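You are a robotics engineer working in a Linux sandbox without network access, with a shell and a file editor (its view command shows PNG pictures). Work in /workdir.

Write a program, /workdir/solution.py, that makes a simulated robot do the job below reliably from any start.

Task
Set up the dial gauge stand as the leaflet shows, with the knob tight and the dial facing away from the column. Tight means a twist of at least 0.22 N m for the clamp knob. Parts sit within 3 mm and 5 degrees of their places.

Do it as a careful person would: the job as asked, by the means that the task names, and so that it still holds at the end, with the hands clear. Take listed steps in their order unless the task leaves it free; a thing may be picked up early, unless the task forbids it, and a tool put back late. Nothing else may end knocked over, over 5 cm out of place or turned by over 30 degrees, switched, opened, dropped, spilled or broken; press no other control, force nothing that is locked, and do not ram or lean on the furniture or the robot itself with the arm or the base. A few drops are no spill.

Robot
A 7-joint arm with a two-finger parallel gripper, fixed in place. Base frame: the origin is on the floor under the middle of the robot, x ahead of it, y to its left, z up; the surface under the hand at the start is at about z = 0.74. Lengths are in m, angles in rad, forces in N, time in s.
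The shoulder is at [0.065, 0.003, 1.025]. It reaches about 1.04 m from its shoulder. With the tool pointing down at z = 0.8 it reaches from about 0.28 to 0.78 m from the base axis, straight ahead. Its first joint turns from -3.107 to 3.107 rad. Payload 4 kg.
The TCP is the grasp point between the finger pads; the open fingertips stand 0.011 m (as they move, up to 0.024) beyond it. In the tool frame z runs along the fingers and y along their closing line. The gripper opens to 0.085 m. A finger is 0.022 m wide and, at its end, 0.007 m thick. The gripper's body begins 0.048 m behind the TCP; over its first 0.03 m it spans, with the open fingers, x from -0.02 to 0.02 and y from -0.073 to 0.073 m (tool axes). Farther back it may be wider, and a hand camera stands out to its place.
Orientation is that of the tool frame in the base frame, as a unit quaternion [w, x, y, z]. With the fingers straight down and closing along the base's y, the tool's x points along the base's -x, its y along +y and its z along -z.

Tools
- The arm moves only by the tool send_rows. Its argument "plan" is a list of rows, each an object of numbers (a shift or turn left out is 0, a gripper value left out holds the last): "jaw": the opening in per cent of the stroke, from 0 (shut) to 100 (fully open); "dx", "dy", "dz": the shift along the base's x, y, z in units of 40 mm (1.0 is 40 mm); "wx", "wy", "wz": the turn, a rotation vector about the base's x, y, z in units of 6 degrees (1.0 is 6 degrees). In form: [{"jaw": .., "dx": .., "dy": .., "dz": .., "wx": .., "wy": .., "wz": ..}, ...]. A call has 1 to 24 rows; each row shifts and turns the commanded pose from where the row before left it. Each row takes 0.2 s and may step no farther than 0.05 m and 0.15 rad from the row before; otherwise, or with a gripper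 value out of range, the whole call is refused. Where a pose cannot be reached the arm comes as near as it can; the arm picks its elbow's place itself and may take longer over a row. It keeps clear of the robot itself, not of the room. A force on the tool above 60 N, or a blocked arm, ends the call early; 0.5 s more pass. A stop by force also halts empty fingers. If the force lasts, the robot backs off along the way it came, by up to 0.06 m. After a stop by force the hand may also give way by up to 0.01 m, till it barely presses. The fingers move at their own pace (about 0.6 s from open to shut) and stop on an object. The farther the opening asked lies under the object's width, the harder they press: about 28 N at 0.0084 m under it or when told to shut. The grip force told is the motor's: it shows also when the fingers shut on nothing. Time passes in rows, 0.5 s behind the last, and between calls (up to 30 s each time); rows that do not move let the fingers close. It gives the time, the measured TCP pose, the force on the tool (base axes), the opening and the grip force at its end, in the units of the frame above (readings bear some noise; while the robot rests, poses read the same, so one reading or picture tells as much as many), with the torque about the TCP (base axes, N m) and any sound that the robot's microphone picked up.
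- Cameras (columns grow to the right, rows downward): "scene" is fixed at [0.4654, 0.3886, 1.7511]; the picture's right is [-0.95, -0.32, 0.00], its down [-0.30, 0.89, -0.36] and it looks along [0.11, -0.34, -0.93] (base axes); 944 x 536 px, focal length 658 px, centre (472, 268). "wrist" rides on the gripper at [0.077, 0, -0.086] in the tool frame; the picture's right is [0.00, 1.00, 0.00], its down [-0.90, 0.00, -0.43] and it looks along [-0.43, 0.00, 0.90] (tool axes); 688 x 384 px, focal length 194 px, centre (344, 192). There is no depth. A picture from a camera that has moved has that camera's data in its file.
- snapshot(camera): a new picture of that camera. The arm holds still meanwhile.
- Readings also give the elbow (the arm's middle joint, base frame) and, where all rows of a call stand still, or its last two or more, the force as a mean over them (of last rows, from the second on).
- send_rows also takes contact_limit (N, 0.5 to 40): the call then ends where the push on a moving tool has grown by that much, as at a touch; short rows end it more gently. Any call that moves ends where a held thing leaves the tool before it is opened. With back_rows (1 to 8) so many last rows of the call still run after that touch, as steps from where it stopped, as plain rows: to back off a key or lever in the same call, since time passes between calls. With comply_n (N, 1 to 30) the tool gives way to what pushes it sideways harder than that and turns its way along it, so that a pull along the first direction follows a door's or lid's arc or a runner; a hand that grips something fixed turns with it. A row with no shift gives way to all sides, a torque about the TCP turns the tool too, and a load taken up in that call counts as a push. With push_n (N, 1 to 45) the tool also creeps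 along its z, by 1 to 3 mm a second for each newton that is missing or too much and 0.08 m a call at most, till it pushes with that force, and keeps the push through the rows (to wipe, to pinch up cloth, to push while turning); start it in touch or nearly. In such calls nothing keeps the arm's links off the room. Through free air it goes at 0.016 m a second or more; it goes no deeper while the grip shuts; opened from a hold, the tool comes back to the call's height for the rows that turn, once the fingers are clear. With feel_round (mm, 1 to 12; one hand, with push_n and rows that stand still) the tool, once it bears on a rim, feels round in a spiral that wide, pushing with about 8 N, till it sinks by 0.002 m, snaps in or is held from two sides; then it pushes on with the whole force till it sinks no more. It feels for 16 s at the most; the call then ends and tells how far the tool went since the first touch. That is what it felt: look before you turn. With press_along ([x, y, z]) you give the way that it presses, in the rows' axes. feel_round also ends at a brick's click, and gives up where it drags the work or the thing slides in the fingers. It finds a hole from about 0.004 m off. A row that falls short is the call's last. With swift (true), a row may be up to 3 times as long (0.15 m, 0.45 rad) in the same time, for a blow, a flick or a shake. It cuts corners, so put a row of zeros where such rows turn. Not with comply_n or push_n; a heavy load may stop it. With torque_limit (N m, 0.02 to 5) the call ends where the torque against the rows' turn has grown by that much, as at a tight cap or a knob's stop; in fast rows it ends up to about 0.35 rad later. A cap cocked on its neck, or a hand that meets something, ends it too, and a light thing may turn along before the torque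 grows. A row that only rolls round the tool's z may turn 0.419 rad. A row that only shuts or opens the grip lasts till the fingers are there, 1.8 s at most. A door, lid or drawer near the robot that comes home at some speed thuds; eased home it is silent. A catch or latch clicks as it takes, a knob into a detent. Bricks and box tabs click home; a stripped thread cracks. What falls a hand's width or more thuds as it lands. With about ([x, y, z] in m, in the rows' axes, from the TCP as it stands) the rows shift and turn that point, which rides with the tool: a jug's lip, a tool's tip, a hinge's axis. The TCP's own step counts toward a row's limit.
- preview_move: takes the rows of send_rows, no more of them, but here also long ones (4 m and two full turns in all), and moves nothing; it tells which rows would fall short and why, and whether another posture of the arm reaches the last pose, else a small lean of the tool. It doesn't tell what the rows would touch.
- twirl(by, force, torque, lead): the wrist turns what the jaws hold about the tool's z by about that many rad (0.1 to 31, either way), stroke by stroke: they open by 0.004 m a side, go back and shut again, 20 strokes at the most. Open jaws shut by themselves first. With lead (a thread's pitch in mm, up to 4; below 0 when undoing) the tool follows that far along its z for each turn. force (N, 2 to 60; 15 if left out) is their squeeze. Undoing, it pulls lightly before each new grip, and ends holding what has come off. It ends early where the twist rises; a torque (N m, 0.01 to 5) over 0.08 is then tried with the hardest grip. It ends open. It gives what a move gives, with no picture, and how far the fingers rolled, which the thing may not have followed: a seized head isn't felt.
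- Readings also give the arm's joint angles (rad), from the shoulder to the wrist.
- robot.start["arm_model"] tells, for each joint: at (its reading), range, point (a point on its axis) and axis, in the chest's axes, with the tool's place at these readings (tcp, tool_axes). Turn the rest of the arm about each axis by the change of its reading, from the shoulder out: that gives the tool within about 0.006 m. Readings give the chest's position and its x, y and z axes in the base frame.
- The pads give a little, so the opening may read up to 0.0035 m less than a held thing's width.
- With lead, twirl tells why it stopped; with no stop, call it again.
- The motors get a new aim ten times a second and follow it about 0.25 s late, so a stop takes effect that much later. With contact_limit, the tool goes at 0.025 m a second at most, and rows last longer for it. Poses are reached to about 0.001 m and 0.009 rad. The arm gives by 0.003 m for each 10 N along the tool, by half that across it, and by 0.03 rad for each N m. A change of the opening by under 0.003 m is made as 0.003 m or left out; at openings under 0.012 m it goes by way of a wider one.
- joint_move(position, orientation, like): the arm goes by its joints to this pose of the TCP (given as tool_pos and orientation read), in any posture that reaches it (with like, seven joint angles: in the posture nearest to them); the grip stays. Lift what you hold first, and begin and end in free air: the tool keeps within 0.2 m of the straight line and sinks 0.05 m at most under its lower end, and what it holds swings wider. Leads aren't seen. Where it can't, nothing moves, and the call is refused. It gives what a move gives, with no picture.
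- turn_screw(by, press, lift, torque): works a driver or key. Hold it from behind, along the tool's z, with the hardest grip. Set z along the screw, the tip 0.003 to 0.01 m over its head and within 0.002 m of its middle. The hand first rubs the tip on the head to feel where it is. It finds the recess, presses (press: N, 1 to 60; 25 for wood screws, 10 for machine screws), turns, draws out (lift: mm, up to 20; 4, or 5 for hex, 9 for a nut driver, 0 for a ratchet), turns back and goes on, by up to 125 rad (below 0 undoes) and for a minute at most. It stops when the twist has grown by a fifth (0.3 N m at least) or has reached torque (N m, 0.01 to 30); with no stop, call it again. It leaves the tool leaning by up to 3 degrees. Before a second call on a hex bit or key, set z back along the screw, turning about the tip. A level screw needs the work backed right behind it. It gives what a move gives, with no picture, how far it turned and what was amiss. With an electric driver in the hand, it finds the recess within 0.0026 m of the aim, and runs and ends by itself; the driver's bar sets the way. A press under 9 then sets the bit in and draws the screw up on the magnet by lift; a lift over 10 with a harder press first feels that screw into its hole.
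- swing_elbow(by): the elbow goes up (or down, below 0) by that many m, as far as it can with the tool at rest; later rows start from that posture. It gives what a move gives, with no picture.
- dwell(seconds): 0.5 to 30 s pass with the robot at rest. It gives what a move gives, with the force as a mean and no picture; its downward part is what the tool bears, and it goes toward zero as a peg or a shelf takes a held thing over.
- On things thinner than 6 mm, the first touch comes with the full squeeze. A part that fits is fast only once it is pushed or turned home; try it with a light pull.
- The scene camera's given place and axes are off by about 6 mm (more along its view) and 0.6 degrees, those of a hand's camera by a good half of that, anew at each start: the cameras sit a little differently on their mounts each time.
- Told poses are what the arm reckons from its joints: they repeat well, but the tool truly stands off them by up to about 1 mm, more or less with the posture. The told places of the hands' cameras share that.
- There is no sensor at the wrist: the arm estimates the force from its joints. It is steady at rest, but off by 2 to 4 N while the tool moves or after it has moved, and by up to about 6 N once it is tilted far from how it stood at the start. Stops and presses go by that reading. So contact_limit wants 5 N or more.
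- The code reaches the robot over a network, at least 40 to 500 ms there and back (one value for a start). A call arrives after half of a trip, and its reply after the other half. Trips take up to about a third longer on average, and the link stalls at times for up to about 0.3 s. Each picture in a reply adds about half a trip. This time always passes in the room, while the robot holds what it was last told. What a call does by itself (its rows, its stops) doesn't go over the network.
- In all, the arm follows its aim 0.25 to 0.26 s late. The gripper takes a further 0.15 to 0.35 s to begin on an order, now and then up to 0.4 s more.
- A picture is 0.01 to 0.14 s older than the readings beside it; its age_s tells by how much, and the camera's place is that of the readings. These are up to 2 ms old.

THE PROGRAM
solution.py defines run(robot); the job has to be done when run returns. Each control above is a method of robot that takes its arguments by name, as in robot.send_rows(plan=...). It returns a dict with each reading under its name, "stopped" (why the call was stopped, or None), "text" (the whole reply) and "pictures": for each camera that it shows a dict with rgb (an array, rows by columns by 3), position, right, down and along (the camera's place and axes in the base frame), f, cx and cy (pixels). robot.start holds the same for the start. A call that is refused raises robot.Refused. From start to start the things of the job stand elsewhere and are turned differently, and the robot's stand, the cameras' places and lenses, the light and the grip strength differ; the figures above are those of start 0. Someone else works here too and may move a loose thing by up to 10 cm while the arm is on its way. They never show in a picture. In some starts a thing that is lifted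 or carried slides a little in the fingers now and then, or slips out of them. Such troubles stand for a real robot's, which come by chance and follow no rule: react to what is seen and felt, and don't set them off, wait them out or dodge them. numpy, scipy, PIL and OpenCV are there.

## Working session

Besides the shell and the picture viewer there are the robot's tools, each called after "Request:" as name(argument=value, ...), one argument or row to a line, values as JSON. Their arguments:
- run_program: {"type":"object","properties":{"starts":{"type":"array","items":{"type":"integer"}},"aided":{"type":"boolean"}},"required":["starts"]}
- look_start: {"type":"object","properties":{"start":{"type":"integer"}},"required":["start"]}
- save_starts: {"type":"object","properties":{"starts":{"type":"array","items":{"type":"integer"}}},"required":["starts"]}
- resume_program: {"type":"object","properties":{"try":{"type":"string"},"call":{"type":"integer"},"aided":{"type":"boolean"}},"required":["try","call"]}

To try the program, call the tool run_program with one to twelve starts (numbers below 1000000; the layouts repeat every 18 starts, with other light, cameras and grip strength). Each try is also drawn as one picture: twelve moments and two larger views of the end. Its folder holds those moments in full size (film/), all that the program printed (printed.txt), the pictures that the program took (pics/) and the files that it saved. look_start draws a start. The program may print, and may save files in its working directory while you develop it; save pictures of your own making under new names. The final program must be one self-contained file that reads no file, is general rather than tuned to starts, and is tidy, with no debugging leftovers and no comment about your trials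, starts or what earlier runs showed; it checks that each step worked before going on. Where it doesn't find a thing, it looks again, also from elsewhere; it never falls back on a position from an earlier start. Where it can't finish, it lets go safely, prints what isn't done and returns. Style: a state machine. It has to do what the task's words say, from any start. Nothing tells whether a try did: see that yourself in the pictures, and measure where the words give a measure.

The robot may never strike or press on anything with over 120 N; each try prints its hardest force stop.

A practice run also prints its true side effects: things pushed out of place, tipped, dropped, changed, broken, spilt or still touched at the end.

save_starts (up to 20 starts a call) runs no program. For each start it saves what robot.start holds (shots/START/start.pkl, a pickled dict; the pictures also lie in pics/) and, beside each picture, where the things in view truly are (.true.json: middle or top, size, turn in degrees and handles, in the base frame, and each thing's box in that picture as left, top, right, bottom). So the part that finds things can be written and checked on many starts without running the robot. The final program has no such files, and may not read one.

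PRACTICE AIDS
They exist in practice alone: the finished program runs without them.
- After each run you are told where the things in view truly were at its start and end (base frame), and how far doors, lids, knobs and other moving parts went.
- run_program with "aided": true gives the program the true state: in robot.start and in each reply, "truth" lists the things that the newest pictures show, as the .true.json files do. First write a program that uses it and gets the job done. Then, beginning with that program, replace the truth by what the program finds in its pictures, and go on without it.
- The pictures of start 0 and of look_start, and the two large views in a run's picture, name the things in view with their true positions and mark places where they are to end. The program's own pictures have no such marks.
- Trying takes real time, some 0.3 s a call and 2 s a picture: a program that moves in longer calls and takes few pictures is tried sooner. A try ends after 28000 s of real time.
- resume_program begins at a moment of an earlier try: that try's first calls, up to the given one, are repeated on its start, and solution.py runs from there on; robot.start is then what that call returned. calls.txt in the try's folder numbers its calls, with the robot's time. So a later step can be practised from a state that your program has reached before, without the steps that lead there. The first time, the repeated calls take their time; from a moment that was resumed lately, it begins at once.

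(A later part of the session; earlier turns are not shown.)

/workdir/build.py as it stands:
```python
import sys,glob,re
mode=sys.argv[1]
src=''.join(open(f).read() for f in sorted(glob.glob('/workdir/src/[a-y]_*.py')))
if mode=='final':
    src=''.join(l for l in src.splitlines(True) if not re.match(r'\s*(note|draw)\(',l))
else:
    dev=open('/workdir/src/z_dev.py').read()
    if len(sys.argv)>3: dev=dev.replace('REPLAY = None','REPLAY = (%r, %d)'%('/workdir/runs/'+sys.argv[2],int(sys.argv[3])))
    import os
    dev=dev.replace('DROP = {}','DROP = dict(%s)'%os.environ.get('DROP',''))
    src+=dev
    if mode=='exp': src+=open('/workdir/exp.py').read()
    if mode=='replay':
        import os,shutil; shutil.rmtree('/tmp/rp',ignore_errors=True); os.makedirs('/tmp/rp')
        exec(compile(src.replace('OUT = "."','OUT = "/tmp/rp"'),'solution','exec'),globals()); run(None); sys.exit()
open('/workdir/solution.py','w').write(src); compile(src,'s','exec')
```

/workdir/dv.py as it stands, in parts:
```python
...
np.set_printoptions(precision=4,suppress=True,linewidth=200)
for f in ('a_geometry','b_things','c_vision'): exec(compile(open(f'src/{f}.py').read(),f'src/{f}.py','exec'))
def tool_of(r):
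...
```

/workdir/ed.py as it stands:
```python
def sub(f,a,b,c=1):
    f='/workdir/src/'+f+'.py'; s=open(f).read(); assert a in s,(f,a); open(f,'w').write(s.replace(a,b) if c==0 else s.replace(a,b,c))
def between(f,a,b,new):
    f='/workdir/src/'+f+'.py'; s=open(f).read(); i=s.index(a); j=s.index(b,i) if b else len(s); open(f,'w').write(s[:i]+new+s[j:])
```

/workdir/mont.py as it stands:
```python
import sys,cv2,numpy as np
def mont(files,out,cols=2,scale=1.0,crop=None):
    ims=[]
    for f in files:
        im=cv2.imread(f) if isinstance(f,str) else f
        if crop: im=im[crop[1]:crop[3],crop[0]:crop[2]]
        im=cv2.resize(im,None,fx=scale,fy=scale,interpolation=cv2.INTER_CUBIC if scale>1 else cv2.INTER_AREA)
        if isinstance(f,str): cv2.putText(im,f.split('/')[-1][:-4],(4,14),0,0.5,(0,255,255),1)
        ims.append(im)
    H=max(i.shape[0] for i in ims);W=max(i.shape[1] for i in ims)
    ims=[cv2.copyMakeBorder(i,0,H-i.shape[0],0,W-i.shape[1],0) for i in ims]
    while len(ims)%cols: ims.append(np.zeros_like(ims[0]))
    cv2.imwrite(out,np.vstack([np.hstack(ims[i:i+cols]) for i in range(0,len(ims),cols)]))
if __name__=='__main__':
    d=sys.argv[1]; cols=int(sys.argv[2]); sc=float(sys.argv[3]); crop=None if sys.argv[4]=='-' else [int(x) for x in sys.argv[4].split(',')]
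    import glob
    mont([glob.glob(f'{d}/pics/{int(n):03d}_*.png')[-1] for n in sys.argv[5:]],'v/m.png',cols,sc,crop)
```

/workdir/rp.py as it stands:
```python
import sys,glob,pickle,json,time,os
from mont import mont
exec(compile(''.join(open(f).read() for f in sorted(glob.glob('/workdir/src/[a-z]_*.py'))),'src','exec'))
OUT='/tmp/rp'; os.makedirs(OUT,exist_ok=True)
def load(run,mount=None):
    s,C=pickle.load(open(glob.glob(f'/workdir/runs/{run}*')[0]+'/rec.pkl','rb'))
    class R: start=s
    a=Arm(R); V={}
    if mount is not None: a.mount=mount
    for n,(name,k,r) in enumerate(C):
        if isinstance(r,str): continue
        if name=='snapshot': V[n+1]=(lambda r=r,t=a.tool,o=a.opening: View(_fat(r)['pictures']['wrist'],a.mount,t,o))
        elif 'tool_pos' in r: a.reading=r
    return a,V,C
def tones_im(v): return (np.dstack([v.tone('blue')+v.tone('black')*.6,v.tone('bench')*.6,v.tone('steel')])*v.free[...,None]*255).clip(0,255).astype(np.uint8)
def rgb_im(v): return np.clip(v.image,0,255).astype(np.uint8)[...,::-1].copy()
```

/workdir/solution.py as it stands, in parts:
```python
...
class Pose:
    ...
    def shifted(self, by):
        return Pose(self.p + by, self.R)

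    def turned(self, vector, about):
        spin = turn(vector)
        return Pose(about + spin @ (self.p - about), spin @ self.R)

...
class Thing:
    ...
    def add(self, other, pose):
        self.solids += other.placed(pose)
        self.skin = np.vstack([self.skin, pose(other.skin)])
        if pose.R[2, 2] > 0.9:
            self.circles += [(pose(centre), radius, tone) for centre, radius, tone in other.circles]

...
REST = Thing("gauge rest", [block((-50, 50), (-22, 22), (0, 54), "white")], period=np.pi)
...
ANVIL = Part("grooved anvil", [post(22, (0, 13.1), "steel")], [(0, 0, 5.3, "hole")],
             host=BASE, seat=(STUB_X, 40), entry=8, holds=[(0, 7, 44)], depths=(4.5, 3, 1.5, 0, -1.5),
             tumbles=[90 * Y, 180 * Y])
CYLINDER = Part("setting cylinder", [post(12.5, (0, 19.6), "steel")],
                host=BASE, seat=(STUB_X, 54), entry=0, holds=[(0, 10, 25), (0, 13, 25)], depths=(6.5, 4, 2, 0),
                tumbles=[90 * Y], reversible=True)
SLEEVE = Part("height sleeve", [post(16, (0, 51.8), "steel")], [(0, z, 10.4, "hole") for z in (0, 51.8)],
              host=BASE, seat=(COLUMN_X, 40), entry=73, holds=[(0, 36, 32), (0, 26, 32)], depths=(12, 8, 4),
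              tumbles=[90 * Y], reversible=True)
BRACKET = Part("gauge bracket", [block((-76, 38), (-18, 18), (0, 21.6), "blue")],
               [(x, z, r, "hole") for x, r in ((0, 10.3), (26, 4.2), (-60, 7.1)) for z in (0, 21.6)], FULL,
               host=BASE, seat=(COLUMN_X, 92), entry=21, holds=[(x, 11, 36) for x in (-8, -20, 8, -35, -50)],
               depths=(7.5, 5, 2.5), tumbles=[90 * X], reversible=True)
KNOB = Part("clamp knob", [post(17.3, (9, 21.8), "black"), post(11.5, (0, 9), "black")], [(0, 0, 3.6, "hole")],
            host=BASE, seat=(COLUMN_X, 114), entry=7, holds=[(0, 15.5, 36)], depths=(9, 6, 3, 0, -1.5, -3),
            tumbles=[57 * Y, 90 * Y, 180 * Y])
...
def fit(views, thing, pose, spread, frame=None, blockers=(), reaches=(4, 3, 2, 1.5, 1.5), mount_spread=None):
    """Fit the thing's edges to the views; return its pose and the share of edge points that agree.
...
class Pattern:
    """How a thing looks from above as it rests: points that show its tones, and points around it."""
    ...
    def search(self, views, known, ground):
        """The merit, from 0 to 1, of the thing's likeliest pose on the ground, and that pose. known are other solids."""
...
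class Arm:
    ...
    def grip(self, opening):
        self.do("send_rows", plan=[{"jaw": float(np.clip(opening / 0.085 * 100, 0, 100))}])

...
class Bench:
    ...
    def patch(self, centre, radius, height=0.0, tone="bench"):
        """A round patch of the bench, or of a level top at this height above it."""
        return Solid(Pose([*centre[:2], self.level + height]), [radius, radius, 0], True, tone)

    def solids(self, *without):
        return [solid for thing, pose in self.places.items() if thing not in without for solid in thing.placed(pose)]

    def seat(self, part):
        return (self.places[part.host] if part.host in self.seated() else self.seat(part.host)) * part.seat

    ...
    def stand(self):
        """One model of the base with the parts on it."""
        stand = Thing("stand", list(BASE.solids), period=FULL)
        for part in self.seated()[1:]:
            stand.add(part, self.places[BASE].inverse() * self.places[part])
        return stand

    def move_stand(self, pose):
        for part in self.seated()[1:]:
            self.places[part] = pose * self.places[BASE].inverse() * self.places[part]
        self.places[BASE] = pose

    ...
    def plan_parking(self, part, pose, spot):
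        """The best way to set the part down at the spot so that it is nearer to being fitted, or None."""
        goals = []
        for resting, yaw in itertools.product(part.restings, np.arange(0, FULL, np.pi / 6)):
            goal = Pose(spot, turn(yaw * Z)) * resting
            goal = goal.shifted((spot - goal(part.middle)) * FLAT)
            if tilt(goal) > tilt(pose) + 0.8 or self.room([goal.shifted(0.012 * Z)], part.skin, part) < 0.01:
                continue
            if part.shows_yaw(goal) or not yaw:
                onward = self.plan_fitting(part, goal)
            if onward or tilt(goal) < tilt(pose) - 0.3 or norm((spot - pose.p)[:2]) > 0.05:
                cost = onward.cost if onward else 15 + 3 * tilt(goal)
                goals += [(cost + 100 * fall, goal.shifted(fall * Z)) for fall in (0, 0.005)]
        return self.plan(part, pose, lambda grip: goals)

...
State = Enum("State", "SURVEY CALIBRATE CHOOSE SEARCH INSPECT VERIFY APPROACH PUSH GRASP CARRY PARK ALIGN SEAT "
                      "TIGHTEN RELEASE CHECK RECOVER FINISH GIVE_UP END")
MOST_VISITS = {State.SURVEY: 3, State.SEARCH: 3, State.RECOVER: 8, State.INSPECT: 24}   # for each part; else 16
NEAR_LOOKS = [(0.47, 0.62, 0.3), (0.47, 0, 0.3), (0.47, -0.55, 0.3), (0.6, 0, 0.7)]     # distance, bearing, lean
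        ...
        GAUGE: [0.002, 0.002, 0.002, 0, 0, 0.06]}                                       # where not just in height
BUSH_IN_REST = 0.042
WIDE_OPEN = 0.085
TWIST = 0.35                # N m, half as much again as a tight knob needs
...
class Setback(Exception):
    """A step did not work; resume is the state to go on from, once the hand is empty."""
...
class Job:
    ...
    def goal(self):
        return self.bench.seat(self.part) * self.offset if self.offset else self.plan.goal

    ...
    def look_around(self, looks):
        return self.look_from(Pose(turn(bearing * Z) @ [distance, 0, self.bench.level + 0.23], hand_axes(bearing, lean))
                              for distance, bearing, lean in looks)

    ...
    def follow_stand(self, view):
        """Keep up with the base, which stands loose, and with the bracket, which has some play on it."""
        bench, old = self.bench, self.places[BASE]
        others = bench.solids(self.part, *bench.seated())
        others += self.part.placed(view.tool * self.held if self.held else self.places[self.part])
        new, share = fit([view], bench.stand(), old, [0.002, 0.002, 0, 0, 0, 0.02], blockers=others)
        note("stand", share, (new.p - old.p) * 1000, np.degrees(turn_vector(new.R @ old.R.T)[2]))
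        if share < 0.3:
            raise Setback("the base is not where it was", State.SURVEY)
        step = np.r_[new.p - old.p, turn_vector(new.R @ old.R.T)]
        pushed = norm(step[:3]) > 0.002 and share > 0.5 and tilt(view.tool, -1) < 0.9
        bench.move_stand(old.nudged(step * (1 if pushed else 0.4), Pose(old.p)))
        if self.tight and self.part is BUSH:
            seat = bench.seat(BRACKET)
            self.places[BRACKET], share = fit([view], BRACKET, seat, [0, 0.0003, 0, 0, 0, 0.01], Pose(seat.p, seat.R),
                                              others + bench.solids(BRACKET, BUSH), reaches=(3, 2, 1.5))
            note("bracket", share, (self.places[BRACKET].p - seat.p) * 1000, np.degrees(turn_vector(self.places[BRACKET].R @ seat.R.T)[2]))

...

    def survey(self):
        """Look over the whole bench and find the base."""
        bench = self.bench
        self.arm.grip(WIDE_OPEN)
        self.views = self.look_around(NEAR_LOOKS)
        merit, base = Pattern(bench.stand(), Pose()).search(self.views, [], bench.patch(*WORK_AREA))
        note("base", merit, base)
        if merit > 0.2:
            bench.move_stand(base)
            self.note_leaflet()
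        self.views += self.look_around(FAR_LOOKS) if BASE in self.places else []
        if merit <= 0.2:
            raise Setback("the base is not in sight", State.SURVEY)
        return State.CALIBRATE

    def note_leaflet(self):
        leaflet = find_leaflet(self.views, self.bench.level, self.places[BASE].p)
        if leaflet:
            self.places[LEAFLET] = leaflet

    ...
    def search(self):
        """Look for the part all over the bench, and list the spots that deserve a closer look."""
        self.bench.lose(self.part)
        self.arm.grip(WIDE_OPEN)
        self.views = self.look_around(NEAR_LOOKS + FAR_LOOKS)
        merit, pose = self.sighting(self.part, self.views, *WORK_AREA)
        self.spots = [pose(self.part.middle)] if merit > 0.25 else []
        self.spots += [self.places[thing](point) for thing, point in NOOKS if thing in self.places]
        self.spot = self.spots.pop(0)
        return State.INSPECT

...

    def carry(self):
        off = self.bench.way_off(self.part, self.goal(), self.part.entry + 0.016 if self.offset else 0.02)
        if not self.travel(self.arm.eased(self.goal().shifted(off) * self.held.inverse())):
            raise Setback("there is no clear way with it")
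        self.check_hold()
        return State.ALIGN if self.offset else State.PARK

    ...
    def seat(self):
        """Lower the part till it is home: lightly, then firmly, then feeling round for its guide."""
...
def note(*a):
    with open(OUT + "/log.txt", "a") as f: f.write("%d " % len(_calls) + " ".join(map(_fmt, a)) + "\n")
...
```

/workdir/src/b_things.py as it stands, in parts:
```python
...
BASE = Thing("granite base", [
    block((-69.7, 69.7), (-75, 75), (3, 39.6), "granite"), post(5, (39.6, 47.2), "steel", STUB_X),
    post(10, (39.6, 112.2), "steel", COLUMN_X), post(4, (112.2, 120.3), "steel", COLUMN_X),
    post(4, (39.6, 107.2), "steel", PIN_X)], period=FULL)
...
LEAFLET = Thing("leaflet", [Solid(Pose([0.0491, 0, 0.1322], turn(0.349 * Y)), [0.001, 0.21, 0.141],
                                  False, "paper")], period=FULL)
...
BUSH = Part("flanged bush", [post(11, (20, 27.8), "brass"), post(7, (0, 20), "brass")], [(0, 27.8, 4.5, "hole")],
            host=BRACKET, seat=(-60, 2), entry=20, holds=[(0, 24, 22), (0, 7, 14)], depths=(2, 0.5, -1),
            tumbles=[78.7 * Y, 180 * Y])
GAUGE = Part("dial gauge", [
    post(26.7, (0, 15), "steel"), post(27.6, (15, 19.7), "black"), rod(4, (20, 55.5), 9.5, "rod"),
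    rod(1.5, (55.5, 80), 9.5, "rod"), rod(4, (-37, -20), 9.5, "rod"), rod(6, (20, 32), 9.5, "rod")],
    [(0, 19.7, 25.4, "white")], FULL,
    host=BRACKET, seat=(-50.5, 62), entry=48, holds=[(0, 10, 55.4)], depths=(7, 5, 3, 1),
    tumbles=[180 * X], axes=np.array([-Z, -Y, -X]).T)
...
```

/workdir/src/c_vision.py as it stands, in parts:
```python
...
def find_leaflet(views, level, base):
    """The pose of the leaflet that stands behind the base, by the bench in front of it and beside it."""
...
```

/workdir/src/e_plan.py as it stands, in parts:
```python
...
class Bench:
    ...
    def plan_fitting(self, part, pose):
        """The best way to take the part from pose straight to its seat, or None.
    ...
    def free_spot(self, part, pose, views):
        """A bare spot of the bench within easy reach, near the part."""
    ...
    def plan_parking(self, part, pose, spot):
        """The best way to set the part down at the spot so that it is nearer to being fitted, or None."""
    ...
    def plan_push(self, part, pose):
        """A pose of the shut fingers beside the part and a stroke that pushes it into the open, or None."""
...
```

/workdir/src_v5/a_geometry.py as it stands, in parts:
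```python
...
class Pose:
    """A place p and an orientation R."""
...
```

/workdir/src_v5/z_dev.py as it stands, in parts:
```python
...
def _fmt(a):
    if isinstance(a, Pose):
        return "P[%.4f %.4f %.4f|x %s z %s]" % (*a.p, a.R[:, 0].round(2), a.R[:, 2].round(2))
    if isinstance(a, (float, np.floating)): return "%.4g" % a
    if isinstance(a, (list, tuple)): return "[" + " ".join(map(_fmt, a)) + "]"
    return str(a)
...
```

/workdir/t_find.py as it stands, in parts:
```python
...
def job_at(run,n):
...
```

```bash
cd /workdir && ls runs/025_start79 runs/025_start79/film | head -40; grep -n -E "DROPPED|calibrated|base " runs/025_start79/log.txt | cut -c1-250; cat crop.py; cat t_ask.py | head -40
```

```text
runs/025_start79:
calls.txt
film
film.png
log.txt
ov
pics
printed.txt
rec.pkl
solution.py

runs/025_start79/film:
00_0s.png
01_31s.png
02_96s.png
03_130s.png
04_165s.png
05_234s.png
06_297s.png
07_421s.png
08_620s.png
09_787s.png
10_1137s.png
11_1258s.png
7:9 base 0.8203 P[0.6836 0.1351 0.7400|x [ 1.   -0.01  0.  ] z [0. 0. 1.]]
18:27 calibrated 0.7825 P[0.6854 0.1390 0.7393|x [ 1. -0.  0.] z [0. 0. 1.]] [-3.1  -1.95 -1.45  1.07  0.83 -3.7 ] [0.7623 0.2166 0.6016 0.236]
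45:40 DROPPED anvil 0.8182 P[0.6547 0.1685 0.8225|x [ 0.91 -0.41  0.  ] z [-0.  0.  1.]] [[[0.656 0.169 0.787] 15 0 [0.78 0.794]]]
205:141 DROPPED bracket 0.3901 P[0.5748 0.2891 0.8408|x [ 0.29  0.96 -0.  ] z [-0.  0.  1.]] [[[0.571 0.272 0.751] -17 0 [0.74 0.762]]]
347:224 DROPPED gauge 0.6413 P[0.7423 0.1502 1.0019|x [-0.52  0.16 -0.84] z [-0.85 -0.12  0.51]] [[[0.78 0.152 0.764] 23 79 [0.725 0.803]]]
from rp import *
import re
def calib(run):
    l=[x for x in open(glob.glob(f'/workdir/runs/{run}*')[0]+'/log.txt') if 'calibrated' in x][0]
    m=np.array([float(x) for x in re.findall(r'\]\] \[([^\]]*)\]',l)[0].split()])/1000
    return m,np.array([float(x) for x in re.findall(r'P\[([^|]*)\|',l)[0].split()])
def crop(v,p,r=0.06,size=320,im=None):
    c=v.pixels(np.array(p)); k=r*v.focal/norm(p-v.camera.p); s=size/(2*k)
    M=np.array([[s,0,size/2-s*c[0]],[0,s,size/2-s*c[1]]])
    return cv2.warpAffine(rgb_im(v) if im is None else im,M,(size,size),flags=cv2.INTER_CUBIC)
if __name__=='__main__':
    ims=[]
    for spec in sys.argv[1:]:
        run,ns,p=spec.split(':'); a,V,C=load(run,calib(run)[0]); p=np.array(eval(p))
        for n in eval(ns+','):
            n=max(k for k in V if k<=n); im=crop(V[n](),p[:3],*p[3:]); cv2.putText(im,f'{run} {n}',(4,14),0,0.5,(0,255,255),1); ims.append(im)
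    mont(ims,'/workdir/v/m.png',min(5,len(ims)))
from t_find import *
import rp
def cases(pat):
    for d in [d for d in sorted(glob.glob('runs/'+pat)) if os.path.exists(d+'/rec.pkl')]:
        L=open(d+'/log.txt').read().splitlines()
        for k,l in enumerate(L):
            if 'DROPPED' in l:
                a=int(l.split()[0]); q=re.search(r'\[\[\[([^\]]*)\] (\S+) (\S+)',l)
                b=next(int(x.split()[0]) for x in L[k:] if re.search('STATE (CHOOSE|SEARCH)',x))
                if q: yield d[5:],a,b,np.array(q[1].split(),float),float(q[3])
def setup(run,a,b):
    f='/tmp/case_%s_%d.pkl'%(run,a); j,V=job_at(run,a)
    if not os.path.exists(f):
        p=find_leaflet([V[n]() for n in sorted(V)[:13]],j.bench.level,j.places[BASE].p); pickle.dump((p.p,p.R),open(f,'wb'))
    j.places[LEAFLET]=Pose(*pickle.load(open(f,'rb')))
    ns=[n for n in sorted(V) if a<n<=b]
    return j,[V[n]() for n in ns[:6]]
if __name__=='__main__':
  ims=[]
  for k,(run,a,b,truth,tl) in enumerate(list(cases('02[012]*'))):
    if sys.argv[2:] and str(k) not in sys.argv[2:]: continue
    j,views=setup(run,a,b)
    if len(views)<int(sys.argv[1]): continue
    t=time.time(); e,m,sk,p=search_askew(views,j.part,j.bench.solids(),j.bench.level,truth+[.02,.03,0],.15)
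    print(k,run,len(views),j.part.name[-6:],'ev %.2f sh %.2f sunk %.0f'%(e,m,sk*1000),((p(j.part.middle)-truth)*1000).round(),'tilt %.0f/%.0f'%(np.degrees(tilt(p)),tl),end=' || ')
    ims+=[over(v,j.part,p,j.bench.solids(),200) for v in closest_views(views,p.p,1)]
    if os.environ.get('F'):
        old=j.part; j.places[old]=p
        for q in [old]+[x for x in (ANVIL,CYLINDER,SLEEVE,KNOB) if PARTS.index(x)==PARTS.index(old)-1]:
            e,m,sk,p=search_askew(views,q,j.bench.solids(),j.bench.level,truth,.15)
            print(q.name[-4:],'%.2f %.2f %.0f'%(e,m,sk*1000),end=' | ')
    print(flush=True)
  ims and mont(ims,'/workdir/v/%s.png'%os.environ.get('O','m'),min(8,len(ims)))
```

```bash
cd /workdir && python crop.py "025_start79:292,294,296,298,300:0.77,0.16,0.76,0.12" && cat t_find.py | head -50; cat rp.py
```

```text
"""t_find.py RUN part from to x,y,z [askew]: the sighting of a part in the recorded views between two calls"""
from crop import *
def job_at(run,n):
    m,bp=calib(run); a,V,C=load(run,m); j=Job.__new__(Job); j.arm=a; j.bench=Bench(a); j.places=j.bench.places; j.offset=None
    j.places[BASE]=Pose(bp); j.bench.level=bp[2]; T={t.name:t for t in PARTS+[REST]}
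    for l in open(glob.glob(f'/workdir/runs/{run}*')[0]+'/log.txt'):
        w=l.split()
        if not w[0].isdigit() or int(w[0])>n: continue
        q=re.search(r'^\d+ (?:find|sight) (\w+ \w+) (?:False )?([\d.]+) P\[([^|]*)\|x \[([^\]]*)\] z \[([^\]]*)\]',l)
        if q and float(q[2])>.3 and (q[1] not in [t.name for t in j.places] or float(q[2])>.55):
            x,z=[np.array(q[k].split(),float) for k in (4,5)]
            j.places[T[q[1]]]=Pose(np.array(q[3].split(),float),Rotation.from_matrix(np.array([x,np.cross(z,x),z]).T).as_matrix())
        q=re.search(r'^\d+ STATE \w+ (\w+ \w+)',l)
        if q: j.part=T[q[1]]
    for p in PARTS[:PARTS.index(j.part)]: j.places[p]=j.bench.seat(p)
    j.places.pop(j.part,None)
    return j,V
def over(v,part,pose,others,size=320):
    c=pose(part.middle); im=crop(v,c,.07,size); k=.07*v.focal/norm(c-v.camera.p); s=size/(2*k)
    for q in (v.pixels(pose(v.seen_edges(part,pose,others,.003)[0]))-v.pixels(c))*s+size/2: cv2.circle(im,tuple(np.rint(q).astype(int).tolist()),1,(0,0,255),-1)
    return im
def test(run,sets,truth,askews=(False,)):
    ims=[]
    for a,b in sets:
        j,V=job_at(run,a); views=[V[n]() for n in sorted(V) if a<=n<=b]
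        for askew in askews:
            t=time.time(); m,p=j.sighting(j.part,views,np.array(truth),0.12)
            print(run,a,b,len(views),j.part.name,askew,'%.2f'%m,((p(j.part.middle)-truth)*1000).round(),'tilt %.0f'%np.degrees(tilt(p)),'%.0fs'%(time.time()-t),flush=True)
            ims.append(over(closest_views(views,p.p,1)[0],j.part,p,j.bench.solids()))
    return ims
if __name__=='__main__':
    ims=[]
    for spec in sys.argv[1:]:
        run,sets,truth=spec.split(':'); ims+=test(run,eval(sets+','),eval(truth))
    mont(ims,'/workdir/v/m.png',min(4,len(ims)))
import sys,glob,pickle,json,time,os
from mont import mont
exec(compile(''.join(open(f).read() for f in sorted(glob.glob('/workdir/src/[a-z]_*.py'))),'src','exec'))
OUT='/tmp/rp'; os.makedirs(OUT,exist_ok=True)
def load(run,mount=None):
    s,C=pickle.load(open(glob.glob(f'/workdir/runs/{run}*')[0]+'/rec.pkl','rb'))
    class R: start=s
    a=Arm(R); V={}
    if mount is not None: a.mount=mount
    for n,(name,k,r) in enumerate(C):
        if isinstance(r,str): continue
        if name=='snapshot': V[n+1]=(lambda r=r,t=a.tool,o=a.opening: View(_fat(r)['pictures']['wrist'],a.mount,t,o))
        elif 'tool_pos' in r: a.reading=r
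    return a,V,C
def tones_im(v): return (np.dstack([v.tone('blue')+v.tone('black')*.6,v.tone('bench')*.6,v.tone('steel')])*v.free[...,None]*255).clip(0,255).astype(np.uint8)
def rgb_im(v): return np.clip(v.image,0,255).astype(np.uint8)[...,::-1].copy()
```

View /workdir/v/m.png

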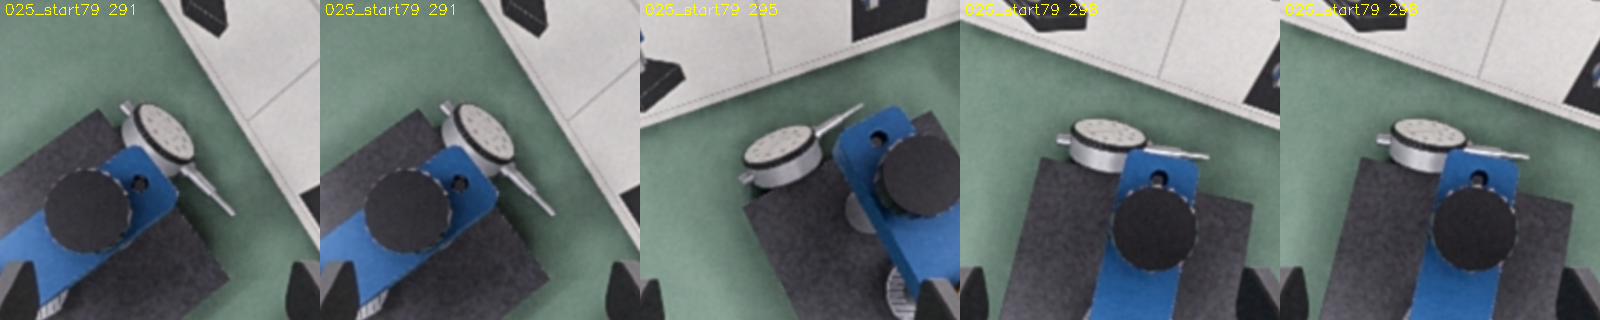

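```bash
cd /workdir && cat > t_nook.py <<'E'
from t_find import *
def setup(run,n):
    j,V=job_at(run,n)
    j.places[LEAFLET]=find_leaflet([V[k]() for k in sorted(V)[:13]],j.bench.level,j.places[BASE].p)
    return j,V
def P(p,x,z):
    x,z=np.array(x,float),np.array(z,float); return Pose(p,Rotation.from_matrix(np.array([x,np.cross(z,x),z]).T).as_matrix())
for run,n,part,pose in (('025_start79',298,GAUGE,P([0.7694,0.1715,0.7623],[0.16,-0.96,-0.21],[0.8,0,0.61])),('025_start38',233,BUSH,Pose([0.6949,-0.0961,0.7398]))):
    j,V=setup(run,n); b=j.bench; b.places[part]=pose
    print({t.name:p.p.round(3) for t,p in b.places.items()})
    t=time.time(); print('push',b.plan_push(part,pose),time.time()-t)
    t=time.time(); print('park',b.plan_parking(part,pose,b.free_spot(part,pose,[V[k]() for k in sorted(V)[:7]])),time.time()-t)
    room=b.room
    for slack in (0.001,0.002,0.004,0.008,0.012):
        b.room=lambda *a,**k: room(*a,**k)+slack
        p=b.plan_push(part,pose); q=b.plan_fitting(part,pose)
        print(slack,p and (_fmt(p[0]),p[1]*1000),q and _fmt(q.pose*q.grip))
E
python t_nook.py
```

```text
{'granite base': array([0.69, 0.14, 0.74]), 'flanged bush': array([0.65, 0.14, 0.83]), 'gauge rest': array([ 0.77, -0.07,  0.74]), 'gauge bracket': array([0.71, 0.14, 0.83]), 'clamp knob': array([0.71, 0.14, 0.85]), 'height sleeve': array([0.71, 0.14, 0.78]), 'grooved anvil': array([0.65, 0.14, 0.78]), 'setting cylinder': array([0.65, 0.14, 0.79]), 'leaflet': array([0.84, 0.15, 0.74]), 'dial gauge': array([0.77, 0.17, 0.76])}
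push None 1.938140630722046
park None 3.7698190212249756
0.001 None None
0.002 None None
0.004 None None
0.008 None NoneTraceback (most recent call last):
  File "/workdir/t_nook.py", line 17, in <module>
    print(slack,p and (_fmt(p[0]),p[1]*1000),q and _fmt(q.pose*q.grip))
                       ^^^^
NameError: name '_fmt' is not defined
```

```bash
cd /workdir && sed -i 's/^def setup/_fmt=lambda a: "P[%s|x %s z %s]"%(a.p.round(4),a.R[:,0].round(2),a.R[:,2].round(2))\ndef setup/' t_nook.py && python t_nook.py
```

```text
{'granite base': array([0.69, 0.14, 0.74]), 'flanged bush': array([0.65, 0.14, 0.83]), 'gauge rest': array([ 0.77, -0.07,  0.74]), 'gauge bracket': array([0.71, 0.14, 0.83]), 'clamp knob': array([0.71, 0.14, 0.85]), 'height sleeve': array([0.71, 0.14, 0.78]), 'grooved anvil': array([0.65, 0.14, 0.78]), 'setting cylinder': array([0.65, 0.14, 0.79]), 'leaflet': array([0.84, 0.15, 0.74]), 'dial gauge': array([0.77, 0.17, 0.76])}
push None 1.9180967807769775
park None 3.705846071243286
0.001 None None
0.002 None None
0.004 None None
0.008 None None
0.012 ('P[[0.76 0.22 0.77]|x [ 0.9  -0.    0.43] z [ 0.43 -0.   -0.9 ]]', array([ -0.  , -37.33,   0.  ])) None
{'granite base': array([ 0.69, -0.01,  0.74]), 'gauge rest': array([ 0.71, -0.16,  0.74]), 'gauge bracket': array([ 0.71, -0.01,  0.83]), 'dial gauge': array([ 0.76, -0.28,  0.74]), 'clamp knob': array([ 0.71, -0.01,  0.85]), 'height sleeve': array([ 0.71, -0.01,  0.78]), 'grooved anvil': array([ 0.65, -0.01,  0.78]), 'setting cylinder': array([ 0.65, -0.01,  0.79]), 'leaflet': array([0.87, 0.02, 0.74]), 'flanged bush': array([ 0.69, -0.1 ,  0.74])}
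push None 1.383366346359253
park None 6.202263355255127
0.001 None None
0.002 None P[[ 0.69 -0.1   0.79]|x [-0. -1.  0.] z [ 0.  0. -1.]]
0.004 None P[[ 0.69 -0.1   0.79]|x [0.   0.99 0.13] z [ 0.    0.13 -0.99]]
0.008 ('P[[ 0.67 -0.1   0.77]|x [-0. -1.  0.] z [ 0.  0. -1.]]', array([88.,  0.,  0.])) P[[ 0.69 -0.1   0.79]|x [0. 1. 0.] z [ 0.  0. -1.]]
0.012 ('P[[ 0.72 -0.09  0.77]|x [ 0.26 -0.97  0.  ] z [ 0.  0. -1.]]', array([-85.  , -22.78,   0.  ])) P[[ 0.69 -0.1   0.79]|x [0. 1. 0.] z [ 0.  0. -1.]]
```

```bash
cd /workdir && cp -r src src_v6 && cat ed.py && python build.py final && awk 'length>120{print FILENAME": "FNR": "length": "$0}' solution.py; python -m pyflakes solution.py 2>&1 | head; wc solution.py
```

```text
def sub(f,a,b,c=1):
    f='/workdir/src/'+f+'.py'; s=open(f).read(); assert a in s,(f,a); open(f,'w').write(s.replace(a,b) if c==0 else s.replace(a,b,c))
def between(f,a,b,new):
    f='/workdir/src/'+f+'.py'; s=open(f).read(); i=s.index(a); j=s.index(b,i) if b else len(s); open(f,'w').write(s[:i]+new+s[j:])
solution.py: 633: 121:         """The merit, from 0 to 1, of the thing's likeliest pose on the ground, and that pose. known are other solids."""
solution.py: 1064: 121:                 return [(abs(tool.R[2, 1]) + 3 * abs(aside) + 3 * bool(aside), seat.turned(aside * Z, self.seat(BUSH).p))
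solution.py: 1136: 121: NOOKS = [(BASE, (-0.02, 0, 0.06)), (REST, (0, 0, 0.04)), (LEAFLET, (-0.04, 0.13, 0.04)), (LEAFLET, (-0.04, -0.13, 0.04))]
solution.py: 1139: 121: PLAY = {CYLINDER: [0.002, 0.002, 0, 0, 0, 0], BRACKET: [0, 0, 0.002, 0, 0.02, 0.01],    # how a part may be off its seat,
solution.py: 1518: 122:             tool = arm.aim.turned(spin, now.p).shifted(goal.p + (part.entry + 0.007 if part.entry else 0.004) * Z - now.p)
python3.13: No module named pyflakes
 1642 10438 87227 solution.py
```

```bash
cd /workdir && cat > /tmp/e1.py <<'E'
import sys; sys.path.insert(0,'/workdir')
from ed import *
sub('c_vision','"""The merit, from 0 to 1, of the thing\'s likeliest pose on the ground, and that pose. known are other solids."""',
    '"""The merit, from 0 to 1, and the pose of the likeliest sighting on the ground, among the known solids."""')
sub('e_plan','''                return [(abs(tool.R[2, 1]) + 3 * abs(aside) + 3 * bool(aside), seat.turned(aside * Z, self.seat(BUSH).p))
                        for aside in asides]
''','''                return [(abs(tool.R[2, 1]) + 3 * abs(aside) + 3 * bool(aside),
                         seat.turned(aside * Z, self.seat(BUSH).p)) for aside in asides]
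''')
sub('e_plan','''        goals = []
        for resting, yaw''','''        goals, onward = [], None
        for resting, yaw''')
between('f_job','MOST_VISITS =','BUSH_IN_REST =','''# How often a state may come for one part, where that is not 16 times.
MOST_VISITS = {State.SURVEY: 3, State.SEARCH: 3, State.RECOVER: 8, State.INSPECT: 24}
# Looks over the bench: distance, bearing and lean of the tool.
NEAR_LOOKS = [(0.47, 0.62, 0.3), (0.47, 0, 0.3), (0.47, -0.55, 0.3), (0.6, 0, 0.7)]
FAR_LOOKS = [(0.70, -0.36, 0.3), (0.68, 0.03, 0.3), (0.70, 0.42, 0.3)]
# Looks at one spot, from all sides and from the front: yaw and lean of the tool.
SIDES = [(1.5, 0), (-1.5, 0), (0, 0.1), (0.7, 0.6), (-0.7, 0.6), (2.5, 0), (-2.5, 0), (0, 0.6), (0, 1)]
FRONTS = [(2.6, -0.5), (-2.6, -0.5), (0, 1.2), (0, 0.8), (0, 0.5)]
# Where a fallen part may hide from the looks over the bench: a thing, and a point in its frame.
NOOKS = [(BASE, (-0.02, 0, 0.06)), (REST, (0, 0, 0.04)),
         (LEAFLET, (-0.04, 0.13, 0.04)), (LEAFLET, (-0.04, -0.13, 0.04))]
# How a part may be off its seat, as shifts and turns, where that is not just in height.
PLAY = {CYLINDER: [0.002, 0.002, 0, 0, 0, 0], BRACKET: [0, 0, 0.002, 0, 0.02, 0.01],
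        GAUGE: [0.002, 0.002, 0.002, 0, 0, 0.06]}
# The order in which things are sought: the plainest last.
LOOSE = [BUSH, REST, BRACKET, GAUGE, KNOB, SLEEVE, ANVIL, CYLINDER]
WORK_AREA = np.array([0.65, 0.05, 0]), 0.6      # middle and radius: all that the arm reaches before it
''')
sub('f_job','BUSH_IN_REST = 0.042\n','BUSH_IN_REST = 0.042        # how high the bush stands in the gauge rest\n')
sub('f_job','''            tool = arm.aim.turned(spin, now.p).shifted(goal.p + (part.entry + 0.007 if part.entry else 0.004) * Z - now.p)
''','''            height = part.entry + 0.007 if part.entry else 0.004
            tool = arm.aim.turned(spin, now.p).shifted(goal.p + height * Z - now.p)
''')
between('f_job','    def survey(self):','    def note_leaflet','''    def survey(self):
        """Look over the whole bench and find the base, from other bearings too if need be."""
        bench = self.bench
        self.arm.grip(WIDE_OPEN)
        for aside in (0, 0.25, -0.25):
            views = self.look_around(np.add(NEAR_LOOKS, [0, aside, 0]))
            merit, base = Pattern(bench.stand(), Pose()).search(views, [], bench.patch(*WORK_AREA))
            note("base", merit, base)
            if merit > 0.2:
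                self.views = views
                bench.move_stand(base)
                self.locate_leaflet()
                self.views += self.look_around(FAR_LOOKS)
                return State.CALIBRATE
        raise Setback("the base is not in sight", State.SURVEY)

''')
sub('f_job','note_leaflet','locate_leaflet',0)
sub('f_job','self.views = self.look_around(NEAR_LOOKS + FAR_LOOKS)\n','self.views = self.look_around(NEAR_LOOKS + FAR_LOOKS) or self.views\n')
sub('f_job','''            self.places[BRACKET], share = fit([view], BRACKET, seat, [0, 0.0003, 0, 0, 0, 0.01], Pose(seat.p, seat.R),
                                              others + bench.solids(BRACKET, BUSH), reaches=(3, 2, 1.5))
            note("bracket", share, ''','''            self.places[BRACKET], _ = fit([view], BRACKET, seat, [0, 0.0003, 0, 0, 0, 0.01], seat,
                                          others + bench.solids(BRACKET, BUSH), reaches=(3, 2, 1.5))
            note("bracket", ''')
sub('f_job','''    def carry(self):
''','''    def carry(self):
        """Bring the part near its goal."""
''')
E
python /tmp/e1.py && python build.py final && awk 'length>120{print FILENAME": "FNR": "length": "$0}' solution.py; cat > lint.py <<'E'
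import ast,re,collections
src=open('/workdir/solution.py').read(); t=ast.parse(src)
words=collections.Counter(re.findall(r'[A-Za-z_]\w*',src))
for n in ast.walk(t):
    if isinstance(n,(ast.FunctionDef,ast.ClassDef)) and words[n.name]<2 and not n.name.startswith('__') and n.name.upper() not in src: print('unused def',n.name)
    if isinstance(n,ast.FunctionDef):
        st={x.id for x in ast.walk(n) if isinstance(x,ast.Name) and isinstance(x.ctx,ast.Store)}|{a.arg for a in n.args.args+n.args.kwonlyargs}
        ld={x.id for x in ast.walk(n) if isinstance(x,ast.Name) and isinstance(x.ctx,ast.Load)}
        u=st-ld-{'_','self'}
        if u: print(n.name,n.lineno,u)
for n in t.body:
    for x in ast.walk(n) if isinstance(n,(ast.Assign,ast.Import,ast.ImportFrom)) else []:
        name=x.id if isinstance(x,ast.Name) and isinstance(x.ctx,ast.Store) else (x.asname or x.name) if isinstance(x,ast.alias) else None
        if name and words[name]<2: print('unused',name)
sa={x.attr for x in ast.walk(t) if isinstance(x,ast.Attribute) and isinstance(x.ctx,ast.Store)}
la={x.attr for x in ast.walk(t) if isinstance(x,ast.Attribute) and isinstance(x.ctx,ast.Load)}
print('attrs',sa-la)
E
python lint.py; grep -n -i -E "note|draw\(|open\(|truth|debug|trial|start [0-9]" solution.py; grep -n -B3 "^# -------" solution.py | head -50
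```

```text
edges 534 {'step', 'eye'}
attrs set()
475:        def misses(trial):
476:            moved, shifted = pose.nudged(trial[:6], frame), first_mount + trial[6:]
1603:        """After a setback: put a held part back where it came from, or note where it fell."""
13-import numpy as np
14-from scipy.spatial.transform import Rotation
15-
16:# ---------------------------------------------------------------------------- geometry
--
193-    return least
194-
195-
196:# ---------------------------------------------------------------------------- the things
--
330-    return np.vstack([solid.skin(0.012) for solid in gripper(opening)] + [HAND_BODY_SKIN])
331-
332-
333:# ---------------------------------------------------------------------------- vision
--
781-               reaches=(8, 5, 3, 2))[0]
782-
783-
784:# ---------------------------------------------------------------------------- the arm
--
889-        return View(self.robot.snapshot(camera="wrist")["pictures"]["wrist"], self.mount, self.tool, self.opening)
890-
891-
892:# ---------------------------------------------------------------------------- planning
--
1124-                        and self.room(line(tool, tool.shifted(stroke)), skin, part) > 0.002):
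1125-                    best = cost, (tool, stroke)
1126-        return best[1]
1127:# ---------------------------------------------------------------------------- the job
```

```bash
cd /workdir && printf '\n\n' >> src/e_plan.py && sed -i 's/def misses(trial)/def misses(guess)/; s/pose.nudged(trial\[:6\], frame), first_mount + trial\[6:\]/pose.nudged(guess[:6], frame), first_mount + guess[6:]/' src/c_vision.py && sed -i 's/or note where it fell/or remember where it fell/' src/f_job.py && python build.py final && python lint.py && grep -n -i -E "trial|note" solution.py; sed -n 1120,1160p solution.py; cp solution.py final_a.py; md5sum solution.py
```

```text
edges 534 {'eye', 'step'}
attrs set()
                tool = tool.shifted((height - tool(skin[skin[:, 2] > 0])[:, 2].min()) * Z)
                cost = (10 * hemmed + 10 * abs(norm(there.mean(0)[:2]) - 0.56)
                        + self.effort(tool) + self.effort(tool.shifted(stroke)))
                if (cost < best[0] and clearance(tool(skin), part.placed(pose)) > 0.002
                        and self.room(line(tool, tool.shifted(stroke)), skin, part) > 0.002):
                    best = cost, (tool, stroke)
        return best[1]


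# ---------------------------------------------------------------------------- the job

State = Enum("State", "SURVEY CALIBRATE CHOOSE SEARCH INSPECT VERIFY APPROACH PUSH GRASP CARRY PARK ALIGN SEAT "
                      "TIGHTEN RELEASE CHECK RECOVER FINISH GIVE_UP END")
# How often a state may come for one part, where that is not 16 times.
MOST_VISITS = {State.SURVEY: 3, State.SEARCH: 3, State.RECOVER: 8, State.INSPECT: 24}
# Looks over the bench: distance, bearing and lean of the tool.
NEAR_LOOKS = [(0.47, 0.62, 0.3), (0.47, 0, 0.3), (0.47, -0.55, 0.3), (0.6, 0, 0.7)]
FAR_LOOKS = [(0.70, -0.36, 0.3), (0.68, 0.03, 0.3), (0.70, 0.42, 0.3)]
# Looks at one spot, from all sides and from the front: yaw and lean of the tool.
SIDES = [(1.5, 0), (-1.5, 0), (0, 0.1), (0.7, 0.6), (-0.7, 0.6), (2.5, 0), (-2.5, 0), (0, 0.6), (0, 1)]
FRONTS = [(2.6, -0.5), (-2.6, -0.5), (0, 1.2), (0, 0.8), (0, 0.5)]
# Where a fallen part may hide from the looks over the bench: a thing, and a point in its frame.
NOOKS = [(BASE, (-0.02, 0, 0.06)), (REST, (0, 0, 0.04)),
         (LEAFLET, (-0.04, 0.13, 0.04)), (LEAFLET, (-0.04, -0.13, 0.04))]
# How a part may be off its seat, as shifts and turns, where that is not just in height.
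PLAY = {CYLINDER: [0.002, 0.002, 0, 0, 0, 0], BRACKET: [0, 0, 0.002, 0, 0.02, 0.01],
        GAUGE: [0.002, 0.002, 0.002, 0, 0, 0.06]}
# The order in which things are sought: the plainest last.
LOOSE = [BUSH, REST, BRACKET, GAUGE, KNOB, SLEEVE, ANVIL, CYLINDER]
WORK_AREA = np.array([0.65, 0.05, 0]), 0.6      # middle and radius: all that the arm reaches before it
BUSH_IN_REST = 0.042        # how high the bush stands in the gauge rest
WIDE_OPEN = 0.085
TWIST = 0.35                # N m, half as much again as a tight knob needs
THREAD_PITCH = 1.25         # mm


class Setback(Exception):
    """A step did not work; resume is the state to go on from, once the hand is empty."""

    def __init__(self, text, resume=State.INSPECT):
        super().__init__(text)
2b192f65edf7dbb266820b037fff4a54  solution.py
```

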